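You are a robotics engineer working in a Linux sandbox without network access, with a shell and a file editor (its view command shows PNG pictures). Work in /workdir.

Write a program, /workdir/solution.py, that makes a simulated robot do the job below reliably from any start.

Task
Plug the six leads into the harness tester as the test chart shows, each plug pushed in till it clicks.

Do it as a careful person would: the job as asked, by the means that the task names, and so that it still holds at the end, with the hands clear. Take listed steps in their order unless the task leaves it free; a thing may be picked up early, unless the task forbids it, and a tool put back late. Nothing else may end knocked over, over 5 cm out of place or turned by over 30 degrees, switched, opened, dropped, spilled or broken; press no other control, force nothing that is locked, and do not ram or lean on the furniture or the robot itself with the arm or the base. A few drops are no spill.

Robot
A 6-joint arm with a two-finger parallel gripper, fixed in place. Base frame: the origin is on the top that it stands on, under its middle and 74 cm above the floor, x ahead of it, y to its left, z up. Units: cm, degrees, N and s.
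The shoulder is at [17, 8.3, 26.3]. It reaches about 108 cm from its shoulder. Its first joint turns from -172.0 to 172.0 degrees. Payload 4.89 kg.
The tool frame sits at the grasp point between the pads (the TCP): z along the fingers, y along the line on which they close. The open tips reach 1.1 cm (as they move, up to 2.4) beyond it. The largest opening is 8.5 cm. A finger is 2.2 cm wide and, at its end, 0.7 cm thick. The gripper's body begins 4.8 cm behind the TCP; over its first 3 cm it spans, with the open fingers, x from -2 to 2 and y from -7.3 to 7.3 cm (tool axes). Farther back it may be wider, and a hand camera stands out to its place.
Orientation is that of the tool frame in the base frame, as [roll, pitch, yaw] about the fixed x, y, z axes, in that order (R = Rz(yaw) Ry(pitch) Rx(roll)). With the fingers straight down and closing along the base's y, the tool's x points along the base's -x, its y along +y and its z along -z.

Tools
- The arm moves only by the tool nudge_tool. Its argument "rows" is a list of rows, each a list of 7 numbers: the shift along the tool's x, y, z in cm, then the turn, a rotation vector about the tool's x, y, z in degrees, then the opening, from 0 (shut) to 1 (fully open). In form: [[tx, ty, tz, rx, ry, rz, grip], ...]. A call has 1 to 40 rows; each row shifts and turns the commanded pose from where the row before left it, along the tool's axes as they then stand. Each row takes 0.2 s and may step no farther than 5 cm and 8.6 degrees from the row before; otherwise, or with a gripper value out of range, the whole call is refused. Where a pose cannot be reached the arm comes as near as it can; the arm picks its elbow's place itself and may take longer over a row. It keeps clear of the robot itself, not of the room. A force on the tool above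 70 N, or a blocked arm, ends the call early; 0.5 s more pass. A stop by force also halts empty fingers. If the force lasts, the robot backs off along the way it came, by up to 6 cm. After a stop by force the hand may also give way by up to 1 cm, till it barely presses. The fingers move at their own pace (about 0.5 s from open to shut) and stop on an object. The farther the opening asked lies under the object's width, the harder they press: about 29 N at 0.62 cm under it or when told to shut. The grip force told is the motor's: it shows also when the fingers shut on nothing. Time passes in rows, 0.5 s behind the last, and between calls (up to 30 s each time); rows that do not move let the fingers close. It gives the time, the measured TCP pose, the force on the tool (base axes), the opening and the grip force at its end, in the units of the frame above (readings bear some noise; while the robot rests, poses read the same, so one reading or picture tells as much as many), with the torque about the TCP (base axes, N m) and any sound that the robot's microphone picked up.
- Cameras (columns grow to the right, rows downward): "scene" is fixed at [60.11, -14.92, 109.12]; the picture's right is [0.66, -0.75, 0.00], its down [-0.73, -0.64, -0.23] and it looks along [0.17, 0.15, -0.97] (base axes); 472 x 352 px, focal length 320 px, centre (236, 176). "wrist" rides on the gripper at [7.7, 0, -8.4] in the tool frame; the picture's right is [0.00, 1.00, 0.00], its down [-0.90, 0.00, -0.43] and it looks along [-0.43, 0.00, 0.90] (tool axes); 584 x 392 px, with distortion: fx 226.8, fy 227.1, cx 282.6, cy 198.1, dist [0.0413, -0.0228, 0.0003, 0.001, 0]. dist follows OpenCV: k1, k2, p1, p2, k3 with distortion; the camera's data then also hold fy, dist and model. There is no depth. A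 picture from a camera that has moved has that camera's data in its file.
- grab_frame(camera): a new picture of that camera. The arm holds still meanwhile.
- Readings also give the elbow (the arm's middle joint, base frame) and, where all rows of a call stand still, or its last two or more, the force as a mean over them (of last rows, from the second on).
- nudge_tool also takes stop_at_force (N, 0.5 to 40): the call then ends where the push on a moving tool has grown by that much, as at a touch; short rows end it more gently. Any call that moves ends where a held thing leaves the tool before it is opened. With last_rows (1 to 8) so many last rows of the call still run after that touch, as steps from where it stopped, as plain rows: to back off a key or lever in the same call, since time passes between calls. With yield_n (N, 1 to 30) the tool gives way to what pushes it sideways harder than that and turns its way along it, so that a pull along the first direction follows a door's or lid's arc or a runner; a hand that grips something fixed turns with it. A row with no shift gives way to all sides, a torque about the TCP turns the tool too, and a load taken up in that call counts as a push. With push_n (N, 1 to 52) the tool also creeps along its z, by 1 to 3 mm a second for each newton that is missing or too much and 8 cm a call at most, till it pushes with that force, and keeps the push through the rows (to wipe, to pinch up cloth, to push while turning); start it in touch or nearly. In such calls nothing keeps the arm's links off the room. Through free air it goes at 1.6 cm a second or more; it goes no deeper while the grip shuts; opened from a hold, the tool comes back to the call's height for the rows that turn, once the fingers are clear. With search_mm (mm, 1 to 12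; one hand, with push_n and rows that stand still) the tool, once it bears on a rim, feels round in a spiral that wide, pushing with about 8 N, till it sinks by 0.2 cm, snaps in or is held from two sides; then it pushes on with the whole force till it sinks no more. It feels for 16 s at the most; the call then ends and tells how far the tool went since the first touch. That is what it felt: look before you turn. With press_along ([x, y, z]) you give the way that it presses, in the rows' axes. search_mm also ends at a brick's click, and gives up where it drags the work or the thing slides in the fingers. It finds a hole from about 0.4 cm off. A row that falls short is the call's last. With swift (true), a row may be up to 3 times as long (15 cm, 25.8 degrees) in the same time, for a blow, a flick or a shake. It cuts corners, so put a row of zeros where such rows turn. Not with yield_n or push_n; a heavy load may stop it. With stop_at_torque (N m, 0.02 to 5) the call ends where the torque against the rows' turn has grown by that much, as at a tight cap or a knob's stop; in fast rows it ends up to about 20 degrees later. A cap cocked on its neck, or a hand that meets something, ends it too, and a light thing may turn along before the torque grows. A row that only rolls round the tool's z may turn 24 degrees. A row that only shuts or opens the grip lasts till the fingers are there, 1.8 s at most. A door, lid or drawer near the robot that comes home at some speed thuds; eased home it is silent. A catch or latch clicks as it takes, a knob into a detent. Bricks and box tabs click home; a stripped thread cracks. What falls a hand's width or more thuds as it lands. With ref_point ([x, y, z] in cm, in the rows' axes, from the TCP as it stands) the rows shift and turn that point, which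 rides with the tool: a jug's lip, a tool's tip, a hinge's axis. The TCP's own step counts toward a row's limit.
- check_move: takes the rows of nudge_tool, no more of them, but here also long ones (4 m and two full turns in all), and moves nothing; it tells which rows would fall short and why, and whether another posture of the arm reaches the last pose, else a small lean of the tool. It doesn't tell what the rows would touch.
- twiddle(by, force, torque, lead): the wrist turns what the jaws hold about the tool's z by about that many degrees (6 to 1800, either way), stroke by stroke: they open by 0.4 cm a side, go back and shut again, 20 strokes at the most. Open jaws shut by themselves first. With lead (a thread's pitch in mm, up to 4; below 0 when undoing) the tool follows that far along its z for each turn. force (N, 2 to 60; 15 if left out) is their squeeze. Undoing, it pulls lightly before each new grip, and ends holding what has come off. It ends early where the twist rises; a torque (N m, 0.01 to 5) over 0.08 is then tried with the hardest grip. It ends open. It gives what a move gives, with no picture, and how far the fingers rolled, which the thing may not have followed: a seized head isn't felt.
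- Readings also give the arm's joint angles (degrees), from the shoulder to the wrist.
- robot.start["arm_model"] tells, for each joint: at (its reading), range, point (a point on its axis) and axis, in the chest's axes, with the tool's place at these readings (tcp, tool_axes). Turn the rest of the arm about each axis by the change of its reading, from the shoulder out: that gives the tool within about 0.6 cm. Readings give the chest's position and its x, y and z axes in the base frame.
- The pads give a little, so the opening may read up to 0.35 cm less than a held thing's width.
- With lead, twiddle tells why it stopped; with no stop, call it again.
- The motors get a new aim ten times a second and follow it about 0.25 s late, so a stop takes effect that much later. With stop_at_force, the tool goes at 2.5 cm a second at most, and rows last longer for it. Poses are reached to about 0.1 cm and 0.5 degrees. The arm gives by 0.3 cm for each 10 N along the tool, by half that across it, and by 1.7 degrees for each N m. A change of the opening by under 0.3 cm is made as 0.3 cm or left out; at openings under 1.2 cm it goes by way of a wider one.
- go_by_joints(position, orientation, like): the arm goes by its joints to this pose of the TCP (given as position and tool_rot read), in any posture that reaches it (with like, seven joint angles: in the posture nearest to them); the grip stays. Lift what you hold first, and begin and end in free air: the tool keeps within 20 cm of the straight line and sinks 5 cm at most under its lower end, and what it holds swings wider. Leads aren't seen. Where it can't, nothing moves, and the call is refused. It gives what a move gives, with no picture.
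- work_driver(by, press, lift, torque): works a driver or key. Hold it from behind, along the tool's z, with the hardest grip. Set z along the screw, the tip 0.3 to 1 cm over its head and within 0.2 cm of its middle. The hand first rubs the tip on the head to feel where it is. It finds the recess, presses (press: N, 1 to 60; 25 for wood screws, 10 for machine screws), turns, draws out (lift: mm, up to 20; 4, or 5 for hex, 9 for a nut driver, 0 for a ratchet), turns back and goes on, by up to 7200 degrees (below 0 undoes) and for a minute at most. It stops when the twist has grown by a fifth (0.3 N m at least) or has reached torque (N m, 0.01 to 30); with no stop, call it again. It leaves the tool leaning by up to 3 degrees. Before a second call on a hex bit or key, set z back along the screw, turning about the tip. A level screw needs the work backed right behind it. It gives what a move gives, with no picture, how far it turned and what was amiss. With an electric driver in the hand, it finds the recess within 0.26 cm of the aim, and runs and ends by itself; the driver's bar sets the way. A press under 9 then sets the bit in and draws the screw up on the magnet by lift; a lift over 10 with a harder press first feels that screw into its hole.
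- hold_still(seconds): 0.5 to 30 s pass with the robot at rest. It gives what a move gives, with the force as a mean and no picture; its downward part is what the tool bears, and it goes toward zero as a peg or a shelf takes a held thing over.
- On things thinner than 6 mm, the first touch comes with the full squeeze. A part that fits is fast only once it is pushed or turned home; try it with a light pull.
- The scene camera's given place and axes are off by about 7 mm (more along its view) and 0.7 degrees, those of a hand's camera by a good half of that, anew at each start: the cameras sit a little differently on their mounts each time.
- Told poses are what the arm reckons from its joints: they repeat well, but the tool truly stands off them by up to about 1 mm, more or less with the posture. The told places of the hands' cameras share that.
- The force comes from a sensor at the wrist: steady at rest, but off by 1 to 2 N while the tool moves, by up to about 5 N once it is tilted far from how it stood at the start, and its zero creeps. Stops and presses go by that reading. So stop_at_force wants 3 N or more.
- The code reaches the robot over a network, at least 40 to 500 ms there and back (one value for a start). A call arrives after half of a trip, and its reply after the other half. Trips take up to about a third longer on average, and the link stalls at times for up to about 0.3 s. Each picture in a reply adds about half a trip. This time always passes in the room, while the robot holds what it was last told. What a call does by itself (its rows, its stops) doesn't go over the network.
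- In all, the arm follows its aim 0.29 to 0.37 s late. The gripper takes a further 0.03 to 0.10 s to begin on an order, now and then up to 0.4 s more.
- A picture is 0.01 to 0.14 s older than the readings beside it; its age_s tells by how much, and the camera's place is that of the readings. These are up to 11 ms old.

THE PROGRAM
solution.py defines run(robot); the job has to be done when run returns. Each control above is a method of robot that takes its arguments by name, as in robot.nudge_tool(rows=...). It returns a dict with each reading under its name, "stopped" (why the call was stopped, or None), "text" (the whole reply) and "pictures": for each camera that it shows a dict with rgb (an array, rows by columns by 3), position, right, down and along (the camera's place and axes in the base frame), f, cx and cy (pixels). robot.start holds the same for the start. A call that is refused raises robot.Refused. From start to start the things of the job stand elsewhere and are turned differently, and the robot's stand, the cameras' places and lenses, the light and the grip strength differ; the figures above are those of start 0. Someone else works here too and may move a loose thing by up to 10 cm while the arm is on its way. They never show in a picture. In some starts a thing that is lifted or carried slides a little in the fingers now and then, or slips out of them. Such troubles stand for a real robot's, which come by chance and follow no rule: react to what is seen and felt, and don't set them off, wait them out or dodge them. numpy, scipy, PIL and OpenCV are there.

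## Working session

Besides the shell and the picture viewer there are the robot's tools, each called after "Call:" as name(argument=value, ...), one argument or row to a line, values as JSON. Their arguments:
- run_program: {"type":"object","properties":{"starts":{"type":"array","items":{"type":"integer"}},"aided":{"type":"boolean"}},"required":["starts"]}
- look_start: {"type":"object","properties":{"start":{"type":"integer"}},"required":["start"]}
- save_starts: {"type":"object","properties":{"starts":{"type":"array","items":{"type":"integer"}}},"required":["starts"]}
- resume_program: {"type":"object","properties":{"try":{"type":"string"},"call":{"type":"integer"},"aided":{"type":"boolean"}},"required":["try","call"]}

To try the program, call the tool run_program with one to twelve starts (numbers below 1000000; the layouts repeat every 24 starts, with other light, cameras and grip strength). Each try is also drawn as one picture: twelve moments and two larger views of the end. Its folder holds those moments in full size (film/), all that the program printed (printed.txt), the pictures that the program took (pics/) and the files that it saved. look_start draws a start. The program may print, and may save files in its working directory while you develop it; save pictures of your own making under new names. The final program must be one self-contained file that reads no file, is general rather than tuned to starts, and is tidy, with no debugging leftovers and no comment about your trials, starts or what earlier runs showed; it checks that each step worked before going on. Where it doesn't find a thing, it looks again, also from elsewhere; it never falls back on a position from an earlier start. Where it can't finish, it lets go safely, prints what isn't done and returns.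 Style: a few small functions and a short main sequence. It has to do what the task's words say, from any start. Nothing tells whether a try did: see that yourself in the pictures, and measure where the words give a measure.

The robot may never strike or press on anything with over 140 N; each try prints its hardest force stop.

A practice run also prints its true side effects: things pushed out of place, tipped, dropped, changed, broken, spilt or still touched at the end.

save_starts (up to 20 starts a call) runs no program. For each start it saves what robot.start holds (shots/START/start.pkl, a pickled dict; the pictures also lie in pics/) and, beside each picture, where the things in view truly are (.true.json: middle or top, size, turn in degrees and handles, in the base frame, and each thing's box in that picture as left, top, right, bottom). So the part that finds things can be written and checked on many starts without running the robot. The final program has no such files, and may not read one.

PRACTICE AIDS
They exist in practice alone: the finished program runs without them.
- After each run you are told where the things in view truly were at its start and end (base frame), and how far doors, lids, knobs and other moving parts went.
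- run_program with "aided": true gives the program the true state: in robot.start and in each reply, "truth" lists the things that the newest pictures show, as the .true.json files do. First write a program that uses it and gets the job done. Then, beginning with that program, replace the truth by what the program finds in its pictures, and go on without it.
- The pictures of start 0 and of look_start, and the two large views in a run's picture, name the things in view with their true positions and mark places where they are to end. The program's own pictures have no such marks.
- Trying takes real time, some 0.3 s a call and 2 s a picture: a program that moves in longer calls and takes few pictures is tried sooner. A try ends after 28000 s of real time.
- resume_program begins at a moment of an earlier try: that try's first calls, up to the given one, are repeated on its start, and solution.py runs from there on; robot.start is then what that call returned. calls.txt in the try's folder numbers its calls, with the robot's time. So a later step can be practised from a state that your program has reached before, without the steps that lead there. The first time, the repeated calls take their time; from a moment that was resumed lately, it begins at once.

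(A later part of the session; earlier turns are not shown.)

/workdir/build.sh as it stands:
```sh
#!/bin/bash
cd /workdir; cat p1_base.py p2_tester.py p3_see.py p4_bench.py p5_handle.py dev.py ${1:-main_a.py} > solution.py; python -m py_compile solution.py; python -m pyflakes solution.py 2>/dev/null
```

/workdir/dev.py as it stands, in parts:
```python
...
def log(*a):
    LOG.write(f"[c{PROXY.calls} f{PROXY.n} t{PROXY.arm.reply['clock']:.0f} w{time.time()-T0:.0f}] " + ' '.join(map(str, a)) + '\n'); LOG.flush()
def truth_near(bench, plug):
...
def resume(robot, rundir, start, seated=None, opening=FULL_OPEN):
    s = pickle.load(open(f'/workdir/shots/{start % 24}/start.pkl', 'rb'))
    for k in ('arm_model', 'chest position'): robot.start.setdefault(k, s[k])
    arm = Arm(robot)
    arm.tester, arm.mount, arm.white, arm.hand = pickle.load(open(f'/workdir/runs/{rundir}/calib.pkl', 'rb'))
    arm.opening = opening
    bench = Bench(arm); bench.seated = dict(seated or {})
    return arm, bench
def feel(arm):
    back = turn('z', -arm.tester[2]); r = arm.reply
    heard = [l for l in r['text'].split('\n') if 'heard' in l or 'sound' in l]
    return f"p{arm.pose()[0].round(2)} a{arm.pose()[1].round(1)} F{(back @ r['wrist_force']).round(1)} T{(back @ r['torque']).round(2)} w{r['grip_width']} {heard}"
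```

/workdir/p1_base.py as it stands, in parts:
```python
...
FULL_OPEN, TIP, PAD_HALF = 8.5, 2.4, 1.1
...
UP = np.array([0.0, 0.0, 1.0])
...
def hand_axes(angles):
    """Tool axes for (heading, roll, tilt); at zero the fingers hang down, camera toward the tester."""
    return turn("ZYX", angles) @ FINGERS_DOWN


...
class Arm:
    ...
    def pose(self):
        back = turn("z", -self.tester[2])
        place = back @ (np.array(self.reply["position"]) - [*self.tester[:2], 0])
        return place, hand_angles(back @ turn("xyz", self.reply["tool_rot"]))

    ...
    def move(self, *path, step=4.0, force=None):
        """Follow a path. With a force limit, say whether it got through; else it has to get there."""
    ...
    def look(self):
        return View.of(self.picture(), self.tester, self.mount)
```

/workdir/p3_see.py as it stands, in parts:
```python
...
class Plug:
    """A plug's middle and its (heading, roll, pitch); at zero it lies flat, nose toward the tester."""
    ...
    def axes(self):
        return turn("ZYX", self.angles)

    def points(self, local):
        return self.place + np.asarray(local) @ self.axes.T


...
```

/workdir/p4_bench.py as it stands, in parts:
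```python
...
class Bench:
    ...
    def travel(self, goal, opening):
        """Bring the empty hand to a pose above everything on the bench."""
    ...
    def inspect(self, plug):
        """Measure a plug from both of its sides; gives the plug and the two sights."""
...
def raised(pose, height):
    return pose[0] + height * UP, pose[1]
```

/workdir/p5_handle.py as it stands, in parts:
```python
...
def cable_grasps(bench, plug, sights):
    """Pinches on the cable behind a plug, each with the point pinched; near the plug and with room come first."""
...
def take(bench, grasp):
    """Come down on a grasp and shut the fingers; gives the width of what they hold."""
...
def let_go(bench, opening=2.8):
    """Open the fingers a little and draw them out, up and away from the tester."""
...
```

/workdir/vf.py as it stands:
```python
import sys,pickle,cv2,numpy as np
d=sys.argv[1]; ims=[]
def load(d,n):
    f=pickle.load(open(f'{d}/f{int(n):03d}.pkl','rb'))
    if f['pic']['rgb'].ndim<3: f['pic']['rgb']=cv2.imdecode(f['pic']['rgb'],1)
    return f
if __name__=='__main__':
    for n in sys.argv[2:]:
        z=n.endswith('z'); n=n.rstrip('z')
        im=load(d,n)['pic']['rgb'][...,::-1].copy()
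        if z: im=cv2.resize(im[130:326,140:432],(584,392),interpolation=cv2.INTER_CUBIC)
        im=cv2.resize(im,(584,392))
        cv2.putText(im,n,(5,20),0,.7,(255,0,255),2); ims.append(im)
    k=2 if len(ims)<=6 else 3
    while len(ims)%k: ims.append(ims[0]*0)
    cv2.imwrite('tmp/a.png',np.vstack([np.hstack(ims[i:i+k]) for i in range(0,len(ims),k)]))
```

```bash
cd /workdir; cut -d']' -f2- runs/014_start19/log.txt | sed 's/ \+/ /g' | cut -c1-170
```

```text
 p[-24.54 -4.27 6.59] a[-0.3 0. 42. ] F[ 1. 0.1 -1.4] T[0.12 0.07 0.14] w1.89 []
 [0. 0.5 0. ] -0.3 p[-24.52 -3.77 6.57] a[-0.3 0. 42. ] F[ 0.9 0.3 -1.5] T[0.13 0.08 0.12] w1.89 []
 [0. 0.6 0. ] -0.3 p[-24.49 -3.67 6.57] a[-0.3 0. 42. ] F[ 0.8 -0. -1.1] T[0.11 0.06 0.11] w1.89 []
 [0. 0.7 0. ] -0.3 p[-24.49 -3.61 6.5 ] a[-0.2 0.1 41.7] F[ 0.5 -2.1 -4.1] T[-0.03 0.08 0.11] w1.89 []
 [0. 0.8 0. ] -0.3 p[-24.49 -3.61 6.51] a[-0.2 0.1 41.7] F[ 0.2 -2.5 -4.2] T[-0.01 0.05 0.09] w1.89 []
 [0. 0.9 0. ] -0.3 p[-24.49 -3.44 6.49] a[ 0.1 -0.1 41.8] F[ 0.8 -3.1 -5.5] T[-0.16 0.04 0.1 ] w1.89 []
 [0. 1. 0.] -0.3 p[-24.49 -3.44 6.49] a[ 0.1 -0.1 41.8] F[ 0.7 -3.1 -5.6] T[-0.14 0.04 0.11] w1.89 []
 [0. 1.1 0. ] -0.3 p[-24.48 -3.38 6.5 ] a[ 0. -0.2 41.9] F[ 2. -4.9 -3.1] T[-0.05 0.02 0.06] w1.89 []
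 [0. 1.2 0. ] -0.3 p[-24.49 -3.32 6.48] a[ 0. -0.2 41.7] F[ 1.6 -7.9 -3. ] T[-0.13 0.04 0.09] w1.89 []
 [0. 1.3 0. ] -0.3 p[-24.48 -3.25 6.49] a[ 0. -0.2 41.7] F[ 1.7 -7.5 -3.4] T[-0.1 0.06 0.1 ] w1.89 []
 [0. 1.4 0. ] -0.3 p[-24.48 -3.23 6.5 ] a[ 0. -0.2 41.7] F[ 1.4 -8.3 -3.2] T[-0.16 0.04 0.09] w1.89 []
 [0. 1.5 0. ] -0.3 p[-24.49 -3.17 6.51] a[ 0. -0.2 41.6] F[ 0.7 -10.1 -3.7] T[-0.18 0.07 0.12] w1.89 []
 [0. 1.6 0. ] -0.3 p[-24.47 -3.13 6.51] a[ 0.2 -0.2 41.4] F[ -0.4 -12.7 -4.4] T[-0.19 0.09 0.16] w1.89 []
 [0. 1.7 0. ] -0.3 p[-24.47 -3.11 6.51] a[ 0.2 -0.2 41.3] F[ -0.9 -13.3 -4.7] T[-0.26 0.08 0.15] w1.89 []
 [0. 1.8 0. ] -0.3 p[-24.46 -2.78 6.5 ] a[ 0. -0. 41.6] F[ 1. -8.1 -4.1] T[-0.09 0.06 0.09] w1.89 ['heard: snap']
 [0. 1.9 0. ] -0.3 p[-24.5 -2.69 6.48] a[ 0. -0. 41.6] F[ 0.9 -8.1 -4.3] T[-0.08 0.03 0.06] w1.89 []
 clock: 104.7





grip_width: 1.89
grasp_force: 28.8




, [0.0, 1.0, 0.0], [0.0, 0.0, 1.0]]
 pull
 [0. 1.8 0. ] -0.3 p[-24.5 -2.7 6.47] a[-0. -0.1 41.8] F[ 1.9 -6.3 -4. ] T[-0.01 0.02 0.04] w1.89 []
 [0. 1.7 0. ] -0.3 p[-24.51 -2.7 6.46] a[-0. -0.1 41.9] F[ 3. -3.6 -3.4] T[ 0.02 -0.02 0. ] w1.89 []
 [0. 1.6 0. ] -0.3 p[-24.5 -2.71 6.45] a[ 0. 0. 42.2] F[ 0.7 -0. -2. ] T[ 0.12 -0. 0.03] w1.89 []
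 [0. 1.5 0. ] -0.3 p[-24.5 -2.71 6.45] a[ 0. 0. 42.2] F[ 1.7 2.3 -4.8] T[ 0.12 -0.01 0.03] w1.89 []
 [0. 1.4 0. ] -0.3 p[-24.51 -2.71 6.44] a[-0. -0.1 42.3] F[ 2.6 4.9 -4.5] T[ 0.14 -0.06 -0.02] w1.89 []
 [0. 1.3 0. ] -0.3 p[-24.51 -2.72 6.43] a[-0.1 -0.1 42.5] F[ 3.8 7.2 -4.1] T[ 0.24 -0.06 -0.05] w1.89 []
 [0. 1.2 0. ] -0.3 p[-24.47 -2.76 6.47] a[-0.1 0. 42.6] F[ 1.9 9.3 -3.3] T[ 0.23 -0.03 0. ] w1.89 []
 [0. 1.1 0. ] -0.3 p[-24.47 -2.76 6.47] a[ 0. 0.1 42.6] F[ 2. 9.1 -3.6] T[ 0.27 -0.02 0.01] w1.89 []
 [0. 1. 0.] -0.3 p[-24.49 -2.88 6.43] a[-0.1 0. 42.6] F[ 2.2 9.1 -3. ] T[ 0.27 -0.03 0. ] w1.89 []
 [0. 0.9 0. ] -0.3 p[-24.47 -3.03 6.46] a[-0.1 0. 42.6] F[ 2.3 9.5 -3.4] T[ 0.23 -0. 0.01] w1.89 []
 [0. 0.8 0. ] -0.3 p[-24.48 -3.56 6.48] a[ 0. 0. 42.] F[ 0.9 -0.5 -4.4] T[-0.04 0.05 0.08] w1.89 ['heard: pop']
 [0. 0.7 0. ] -0.3 p[-24.48 -3.56 6.49] a[ 0. 0. 42.] F[ 0.9 -1.1 -4.6] T[-0.01 0.05 0.07] w1.89 []
 [0. 0.6 0. ] -0.3 p[-24.49 -3.64 6.6 ] a[ 0. 0. 42.2] F[ 0.6 0.9 -1.4] T[0.05 0.05 0.11] w1.89 []
 [0. 0.5 0. ] -0.3 p[-24.52 -3.74 6.58] a[ 0. 0. 42.2] F[ 0.8 0.6 -1.6] T[0.12 0.07 0.13] w1.89 []
 [0. 0.4 0. ] -0.3 p[-24.53 -3.85 6.57] a[ 0. 0. 42.2] F[ 0.7 0.8 -1.4] T[0.08 0.06 0.09] w1.89 []
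 [0. 0.3 0. ] -0.3 p[-24.54 -3.94 6.56] a[ 0. 0. 42.2] F[ 0.2 0.5 -1.5] T[ 0.12 -0. 0.05] w1.89 []
 push
 [0. 0.5 0. ] -0.3 p[-24.5 -3.78 6.55] a[ 0. 0. 42.2] F[ 0.7 0.6 -1.1] T[0.06 0.06 0.12] w1.89 []
 [0. 0.7 0. ] -0.3 p[-24.47 -3.6 6.5 ] a[ 0. 0. 42.] F[ 0.4 -1.6 -3.6] T[0.03 0.04 0.09] w1.89 []
 [0. 0.9 0. ] -0.3 p[-24.49 -3.5 6.53] a[-0. -0.1 41.8] F[ 1.8 -4.1 -5.8] T[-0.06 -0.04 -0.01] w1.89 []
 [0. 1.1 0. ] -0.3 p[-24.5 -3.38 6.52] a[ 0.1 -0.1 41.6] F[ 1.8 -6.5 -6.9] T[-0.15 0.03 0.02] w1.89 []
 [0. 1.3 0. ] -0.3 p[-24.5 -3.29 6.54] a[ 0.1 -0.1 41.4] F[ 0.7 -9.5 -7.7] T[-0.24 0.04 0.06] w1.89 []
 [0. 1.5 0. ] -0.3 p[-24.46 -3.14 6.57] a[ 0.1 0. 41.2] F[ -0. -10.9 -7.7] T[-0.29 0.06 0.08] w1.89 []
 [0. 1.7 0. ] -0.3 p[-24.48 -3.08 6.6 ] a[ 0.2 0. 41. ] F[ -0.6 -13.6 -8.9] T[-0.38 0.09 0.14] w1.89 []
 [0. 1.9 0. ] -0.3 p[-24.49 -3.02 6.6 ] a[ 0.1 -0.2 40.7] F[ 0.1 -17.1 -9.3] T[-0.46 0.07 0.09] w1.89 []
 [0. 1.6 0. ] -0.3 p[-24.49 -2.88 6.55] a[-0. -0.1 41.5] F[ 2. -6.4 -7.5] T[-0.17 0.01 0.02] w1.89 []
 yaw
 [0.05 1.6 0. ] 1.7 p[-24.37 -2.84 6.57] a[ 1.9 -0.2 41.4] F[ 2.1 -6.1 -6.4] T[-0.13 0.03 0.06] w1.89 []
 [0.1 1.6 0. ] 3.7 p[-24.28 -2.83 6.56] a[ 3.7 -0.1 41.6] F[ 5.7 -2.5 -6.6] T[-0.13 -0.11 -0.16] w1.89 []
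 [0.16 1.6 0. ] 5.7 p[-24.22 -2.81 6.56] a[ 5.4 0. 41.7] F[ 4.5 -3.9 -7. ] T[-0.12 -0.07 -0.22] w1.92 []
 [0.21 1.6 0. ] 7.7 p[-24.17 -2.79 6.57] a[ 7. -0.1 41.7] F[ 8. -3.6 -6.8] T[-0.08 0.16 -0.48] w1.92 []
 [0.26 1.6 0. ] 9.7 p[-24.08 -2.8 6.57] a[ 8.9 0.1 42. ] F[ 8.3 -2.9 -3. ] T[ 0. 0.21 -0.59] w1.96 []
 [0.31 1.61 0. ] 11.7 p[-24.03 -2.77 6.6 ] a[10.6 0.2 41.9] F[ 7.8 -3.5 -3.4] T[ 0.01 0.21 -0.61] w2.0 []
 TRUE d[ 0.21 -1.63 0.05] yaw 7 tilt 87 z [3.8, 5.6]
 [0.16 1.61 0. ] 5.7 p[-24.24 -2.77 6.58] a[ 5.7 0. 42. ] F[ 5.2 -4.5 -4. ] T[ 0. 0.03 -0.04] w1.92 []
 [0. 1.62 0. ] -0.3 p[-24.52 -2.75 6.57] a[ 0. -0.1 42. ] F[-0.1 -3.6 -2.6] T[0. 0.07 0.1 ] w1.92 ['heard: snap']
 push again
 [0. 1.77 0. ] -0.3 p[-24.52 -2.74 6.58] a[ 0. -0.1 42. ] F[-1. -5.5 -2.4] T[-0.04 0.07 0.12] w1.92 []
 [0. 1.92 0. ] -0.3 p[-24.52 -2.66 6.59] a[-0.1 -0.2 41.7] F[ 0.7 -8.6 -3.7] T[-0.14 0.1 0.12] w1.92 []
 [0. 1.62 0. ] -0.3 p[-24.52 -2.68 6.56] a[ 0. -0.1 42.2] F[ 0.8 -0.5 -2.1] T[0.06 0.1 0.11] w1.92 []
 pull
 [0. 1.52 0. ] -0.3 p[-24.52 -2.69 6.55] a[-0.1 -0.1 42.5] F[ 2.1 2.7 -0.9] T[0.17 0.07 0.08] w1.92 []
 [0. 1.42 0. ] -0.3 p[-24.52 -2.69 6.55] a[-0.1 -0.1 42.5] F[ 2.2 2.5 -0.9] T[0.19 0.07 0.08] w1.92 []
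 [0. 1.32 0. ] -0.3 p[-24.53 -2.69 6.55] a[-0.2 -0.2 42.5] F[ 3.3 4.9 -3.9] T[0.14 0.05 0.05] w1.92 []
 [0. 1.22 0. ] -0.3 p[-24.52 -2.7 6.54] a[-0.1 -0.1 42.6] F[ 1.3 7.3 -3.5] T[0.16 0.06 0.1 ] w1.92 []
 [0. 1.12 0. ] -0.3 p[-24.53 -2.72 6.54] a[-0.1 -0.1 42.8] F[ 2. 9.4 -3. ] T[0.23 0.05 0.07] w1.92 []
 [0. 1.02 0. ] -0.3 p[-24.52 -2.82 6.55] a[-0.1 -0.1 42.8] F[ 2.8 9.4 -3. ] T[0.26 0.05 0.06] w1.92 []
 [0. 0.92 0. ] -0.3 p[-24.53 -2.93 6.55] a[-0.2 -0.1 42.8] F[ 2.8 9.7 -3. ] T[0.21 0.04 0.04] w1.92 []
 [0. 0.82 0. ] -0.3 p[-24.53 -3.45 6.61] a[ 0. -0.1 42.1] F[ 0.7 -0.8 -3.8] T[0.03 0.05 0.1 ] w1.92 ['heard: pop']
 [0. 0.72 0. ] -0.3 p[-24.53 -3.56 6.61] a[ 0. -0.1 42.2] F[ 1.1 0.3 -2.7] T[-0.01 0.07 0.11] w1.92 []
 [0. 0.62 0. ] -0.3 p[-24.54 -3.64 6.68] a[ 0. -0.1 42.3] F[ 0.6 0.6 -1.3] T[0.1 0.03 0.06] w1.92 []
 [0. 0.52 0. ] -0.3 p[-24.58 -3.74 6.69] a[ 0. -0.1 42.3] F[ 0.9 0.8 -1.4] T[0.08 0.09 0.09] w1.92 []
 [0. 0.42 0. ] -0.3 p[-24.51 -3.85 6.65] a[ 0. -0.1 42.3] F[ 0.8 0.9 -1.4] T[0.05 0.06 0.1 ] w1.92 []
 push
 [0. 0.67 0. ] -0.3 p[-24.55 -3.62 6.68] a[ 0. -0.1 42.3] F[ 0.8 0.3 -1.3] T[0.13 0.08 0.11] w1.92 []
 [0. 0.92 0. ] -0.3 p[-24.52 -3.4 6.62] a[ 0. -0.1 42. ] F[-0.7 -2.4 -3.3] T[-0.03 0.08 0.11] w1.89 []
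 [0. 1.17 0. ] -0.3 p[-24.53 -3.32 6.66] a[-0.1 -0.2 41.6] F[ 1. -6. -5.4] T[-0.14 0.07 0.08] w1.89 []
 [0. 1.42 0. ] -0.3 p[-24.52 -3.15 6.63] a[ 0. -0.2 41.6] F[-0. -8.3 -3.2] T[-0.11 0.08 0.14] w1.89 []
 [0. 1.67 0. ] -0.3 p[-24.52 -3.06 6.64] a[ 0.1 -0.2 41.3] F[ -1.6 -13. -3.8] T[-0.22 0.14 0.15] w1.89 []
 [0. 1.92 0. ] -0.3 p[-24.53 -3.02 6.66] a[-0.1 -0.2 41. ] F[ -0. -16.2 -5.3] T[-0.25 0.14 0.09] w1.89 []
 [0. 1.62 0. ] -0.3 p[-24.52 -3.02 6.63] a[ 0. -0.2 41.4] F[ 0.3 -9.9 -4.6] T[-0.19 0.13 0.14] w1.89 []
 release, regrip
 TRUE d[ 0.1 -1.93 -0.05] yaw 3 tilt 90 z [3.8, 5.4]
```

```bash
cd /workdir
cat > main_x.py <<'E'
def run(robot):
    arm, bench = resume(robot, '013_start8', 8, {'A1': 'red'})
    def state(plug):
        plug, sights = bench.inspect(plug)
        log('plug', plug.place.round(2), plug.angles.round(1), round(plug.match, 2), truth_near(bench, plug))
        return plug, sights
    def slide(plug, shift, swing, tilt=0, extra=0.15):
        ang = np.array([plug.angles[0], 0, tilt]); axes = hand_axes(ang)
        top = plug.points([0, 0.1, 0.8]) - TIP * axes[:, 2] + (PAD_HALF * axes[:, 0] if tilt else 0)
        bench.travel((top + 6 * UP, ang), 0.0)
        arm.move((top + 1.0 * UP, ang)); log(feel(arm))
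        arm.move((top - 0.6 * UP, ang), step=0.15, force=4); log('touch', top.round(2), feel(arm))
        p, a = arm.pose()
        goal = (p + shift - extra * UP, a + [swing, 0, 0])
        rows = arm.rows([(p - extra * UP, a), goal], 0.6)
        arm.reply = arm.robot.nudge_tool(rows=rows); log('slid', feel(arm))
        arm.look()
        arm.shift(6 * UP)
        return Plug(plug.colour, plug.place + shift, plug.angles + [swing, 0, 0])
    plug = Plug('red', np.array([8.21, -8.76, .8]), np.array([-57.1, 0, 0]))
    plug = slide(plug, -4 * plug.axes[:, 0], 0); log('expect', plug.place.round(1), plug.angles)
    plug, sights = state(plug)
    plug = slide(plug, np.array([-2, -1., 0]), 35); log('expect', plug.place.round(1), plug.angles)
    plug, sights = state(plug)
    plug = slide(plug, np.array([2, 0., 0]), -20, tilt=20); log('expect', plug.place.round(1), plug.angles)
    plug, sights = state(plug)
    grasp, point = cable_grasps(bench, plug, sights)[0]
    log('pinch', point.round(1), grasp.angles.round(), take(bench, grasp))
    arm.move(raised(grasp.pose, 4), step=1.0, force=6); arm.look(); log('lifted', truth_near(bench, plug), feel(arm))
    shift = np.array([0, -12., 0])
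    arm.move((grasp.place + shift + 4 * UP, grasp.angles + [20, 0, 0]), step=1.0, force=6); arm.look(); log('moved', truth_near(bench, plug), feel(arm))
    arm.shift(-3.6 * UP, force=5); let_go(bench, 1.6)
    plug, sights = state(Plug('red', plug.place + shift, plug.angles + [20, 0, 0]))
E
./build.sh main_x.py
```

```text
(no output)
```

Call:
resume_program(
  try="013_start8",
  call=51,
  aided=true,
)

```text
start 8: the program ran to its end; ended at 163 s after 45 calls; force stops 0; side effects: none; picture: runs/015_start8/film.png
truly, at the start (base frame, cm): red lead middle [51.8, -3.5, 0.4]; red plug middle [46.1, -14.5, 0.8], turned 139.0 degrees; red plug middle [41.9, -10.9, 0.8], turned 139.0 degrees; blue lead middle [73.7, -41.4, 0.3]; blue plug middle [70.6, -53.4, 0.8], turned 152.0 degrees; blue plug middle [65.6, -50.8, 0.8], turned 152.0 degrees; yellow lead middle [41.2, 20.7, 0.3]; yellow plug middle [36.9, 9.1, 0.8], turned 146.0 degrees; yellow plug middle [32.2, 12.2, 0.8], turned 146.0 degrees; white lead middle [74.4, -12.7, 0.4]; white plug middle [71.9, -24.8, 0.8], turned 155.0 degrees; white plug middle [66.8, -22.5, 0.9], turned 157.0 degrees; orange lead middle [62.7, -18.9, 0.3]; orange plug middle [52.6, -26.2, 0.8], turned 113.0 degrees; orange plug middle [50.4, -21.1, 0.8], turned 113.0 degrees; black lead middle [51.4, 1.1, 0.4]
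truly, at the end (base frame, cm): red lead middle [67.4, -21.3, 1.9]; red plug middle [56.2, -4.8, 0.8], turned 47.0 degrees; yellow lead middle [41.2, 20.7, 0.3]; yellow plug middle [36.9, 9.1, 0.8], turned 146.0 degrees; yellow plug middle [32.2, 12.2, 0.8], turned 146.0 degrees; white lead middle [74.7, -12.8, 0.4]; white plug middle [71.9, -24.8, 0.8], turned 155.0 degrees; white plug middle [67.0, -22.5, 0.8], turned 151.0 degrees; orange lead middle [62.7, -19.0, 0.3]; orange plug middle [52.6, -26.2, 0.8], turned 113.0 degrees; orange plug middle [50.4, -21.1, 0.8], turned 112.0 degrees; black lead middle [62.9, -9.8, 0.8]; black plug middle [55.4, -1.3, 1.1], turned 27.0 degrees; black plug middle [52.0, -5.0, 0.8], turned 72.0 degrees; test chart middle [30.4, -41.7, 18.5], turned 134.0 degrees
```

```bash
cd /workdir; cut -d']' -f2- runs/015_start8/log.txt | sed 's/ \+/ /g' | cut -c1-190; python vf.py runs/015_start8 1 2 5 8 10 12
```

```text
 p[ 8.25 -8.66 4.96] a[-57.3 0. -0. ] F[ 0.2 -0.1 0.3] T[-0.01 0.01 -0.01] w0.0 []
 stopped: stopped in row 9: the force on the tool changed by as much as was asked; the commanded pose now lies on the row's line, as far along as the tool got
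 touch [ 8.29 -8.71 4. ] p[ 8.31 -8.71 3.98] a[-57.3 -0. -0.1] F[ 0.1 -0.3 0.5] T[0.04 0.03 0. ] w0.0 []
 slid p[ 6.45 -5.71 3.66] a[-57.2 1.2 0.4] F[ 8.3 -16.6 -4.9] T[ 0.79 0.44 -0.03] w0.0 []
 expect [ 6. -5.4 0.8] [-57.1 0. 0. ]
 plug [ 8.05 -8.47 1.17] [-68.5 0. 3.8] 0.73 TRUE d[-0.17 0.09 -0.37] yaw -58 tilt 90 z [0.0, 1.6]
 p[ 8.12 -8.47 5.36] a[-68.6 0. 0.1] F[ 0.3 -0. -0.1] T[-0.02 0.02 0.02] w0.0 []
 stopped: stopped in row 11: the force on the tool changed by as much as was asked; the commanded pose now lies on the row's line, as far along as the tool got
 touch [ 8.1 -8.45 4.37] p[ 8.14 -8.5 3.98] a[-68.1 0. 0. ] F[ 0.6 -0.2 1. ] T[ 0.01 0.1 -0.02] w0.0 []
 slid p[ 6.16 -9.42 3.99] a[-33.3 -0.2 0. ] F[ 2.3 -0.3 5. ] T[-0.03 -0.11 -0.02] w0.0 []
 expect [ 6.1 -9.5 1.2] [-33.45780368 0. 3.77382195]
 plug [ 7.79 -8.45 0.8 ] [-54.2 0. 0. ] 0.84 TRUE d[-0.12 0.01 0. ] yaw -55 tilt 90 z [0.0, 1.6]
 p[ 8.08 -8.27 5.21] a[-54.5 -0.1 20.2] F[ 0.5 -0.5 -0.3] T[ 0.07 -0. 0.05] w0.0 []
 stopped: stopped in row 10: the force on the tool changed by as much as was asked; the commanded pose now lies on the row's line, as far along as the tool got
 touch [ 8.05 -8.27 4.23] p[ 8.05 -8.3 4.19] a[-54. -0.1 20.1] F[ 1.1 -0.5 -0.2] T[0.06 0.09 0.08] w0.0 []
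 slid p[ 9.98 -8.22 4.23] a[-73.8 0.1 19.9] F[-0.6 2.1 6.3] T[ 0.04 -0.03 0. ] w0.0 []
 expect [ 9.8 -8.5 0.8] [-74.22569101 0. 0. ]
 plug [ 8.31 -8.34 0.8 ] [-62. 0. 0.] 0.82 TRUE d[-0.07 0.04 0. ] yaw -62 tilt 90 z [0.0, 1.6]
 pinch [ 3.7 -10.8 0.2] [-83. 0. 5.] 0.36
 lifted TRUE d[ 0.21 -0.67 3.9 ] yaw -66 tilt 88 z [3.6, 5.8] p[ 3.72 -10.83 6.53] a[-82.9 0.3 4.9] F[-0.1 0.1 -0.4] T[ 0.01 -0.04 -0.03] w0.36 []
 moved TRUE d[ -0.73 -11.2 3.9 ] yaw -48 tilt 87 z [3.6, 5.8] p[ 3.57 -22.72 6.6 ] a[-63.3 0. 5.1] F[ 0.4 0.4 -0.6] T[ 0.02 0.04 -0.05] w0.36 []
 plug [ 5.84 -20.9 1.06] [-87.8 0. -2.2] 0.79 TRUE d[-0.09 -0.06 -0.26] yaw -88 tilt 90 z [0.0, 1.6]
```

View /workdir/tmp/a.png

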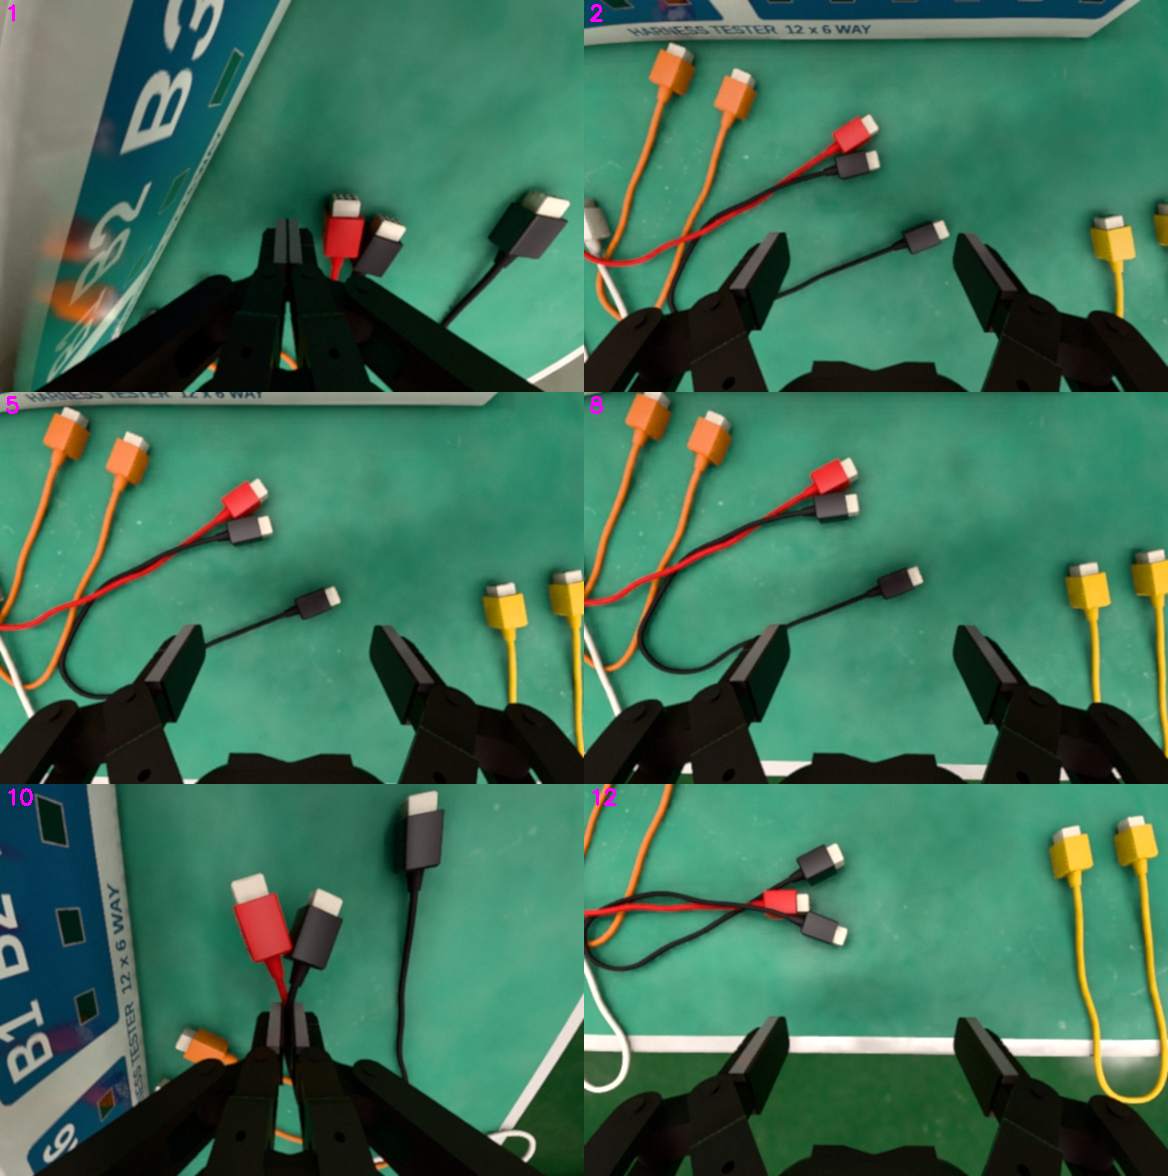

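```bash
cd /workdir
python - <<'E'
import cv2,numpy as np,vf
def z(d,n,x0,y0,w=200,h=200):
    im=vf.load(d,n)['pic']['rgb'][...,::-1]
    return cv2.resize(im[y0:y0+h,x0:x0+w],(600,600),interpolation=cv2.INTER_CUBIC)
a=z('runs/013_start8',9,300,90); b=z('runs/013_start8',13,220,60)
c=z('runs/013_start10',9,170,40); d=z('runs/013_start10',13,170,130)
cv2.imwrite('tmp/a.png',np.vstack([np.hstack([a,b]),np.hstack([c,d])]))
E
```

```text
Traceback (most recent call last):
  File "<stdin>", line 1, in <module>
  File "/workdir/vf.py", line 2, in <module>
    d=sys.argv[1]; ims=[]
      ~~~~~~~~^^^
IndexError: list index out of range
```

View /workdir/tmp/a.png

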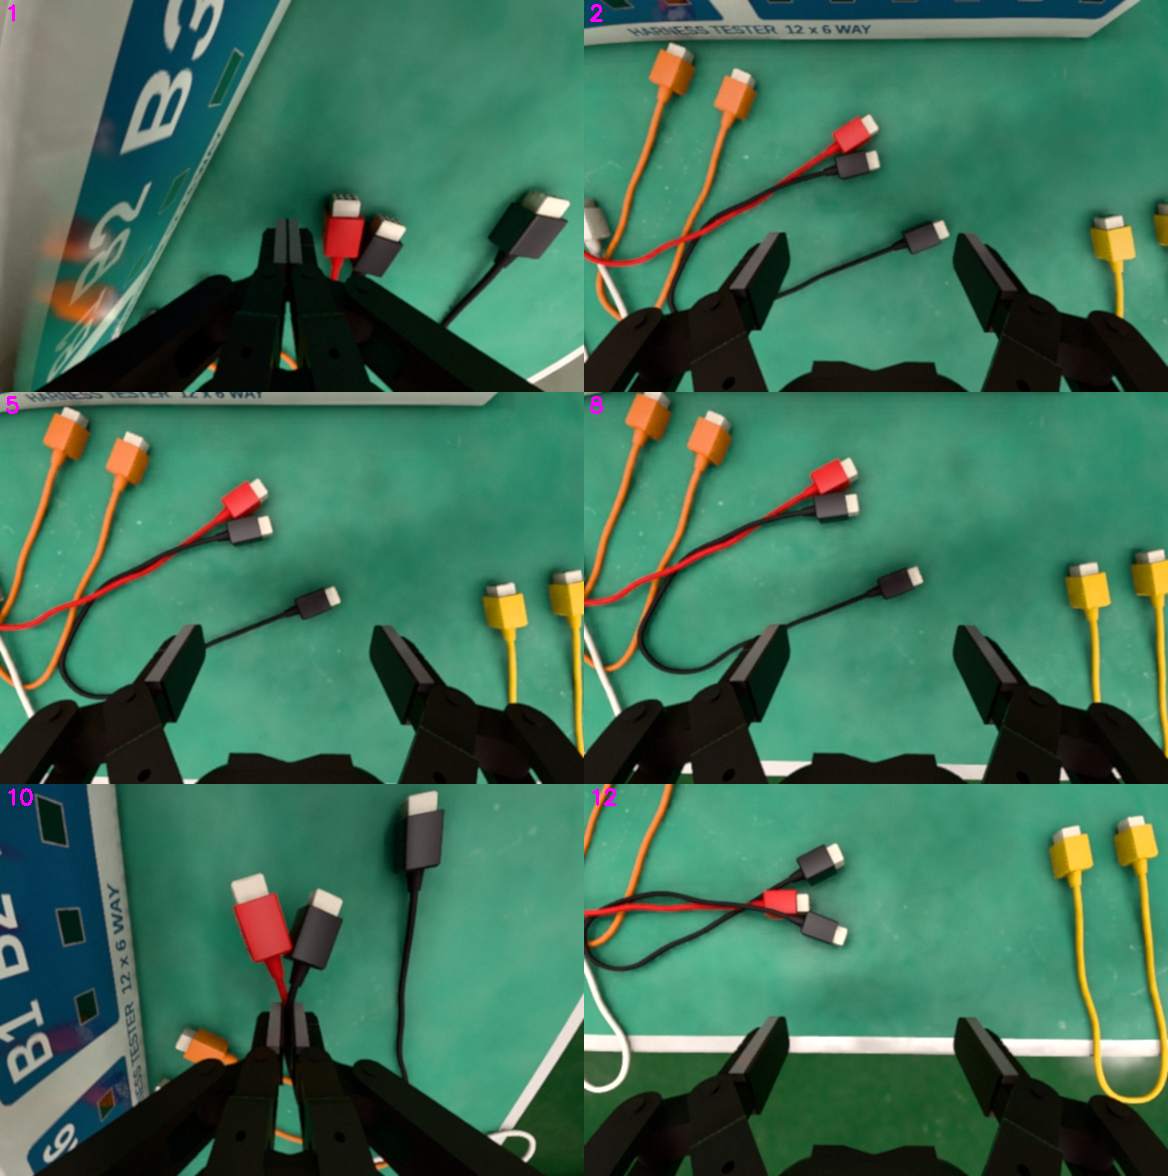

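```bash
cd /workdir; sed -i 's/^d=sys.argv\[1\]; ims=\[\]/ims=[]/; s/^if __name__==.__main__.:/if __name__=="__main__":\n    d=sys.argv[1]/' vf.py
python - <<'E'
import cv2,numpy as np,vf
def z(d,n,x0,y0,w=200,h=200):
    im=vf.load(d,n)['pic']['rgb'][...,::-1]
    return cv2.resize(im[y0:y0+h,x0:x0+w],(450,450),interpolation=cv2.INTER_CUBIC)
a=z('runs/013_start8',9,300,90); b=z('runs/013_start8',13,220,120)
c=z('runs/013_start10',9,200,40); d=z('runs/013_start10',13,170,130)
cv2.imwrite('tmp/b.png',np.vstack([np.hstack([a,b]),np.hstack([c,d])]))
E
```

```text
(no output)
```

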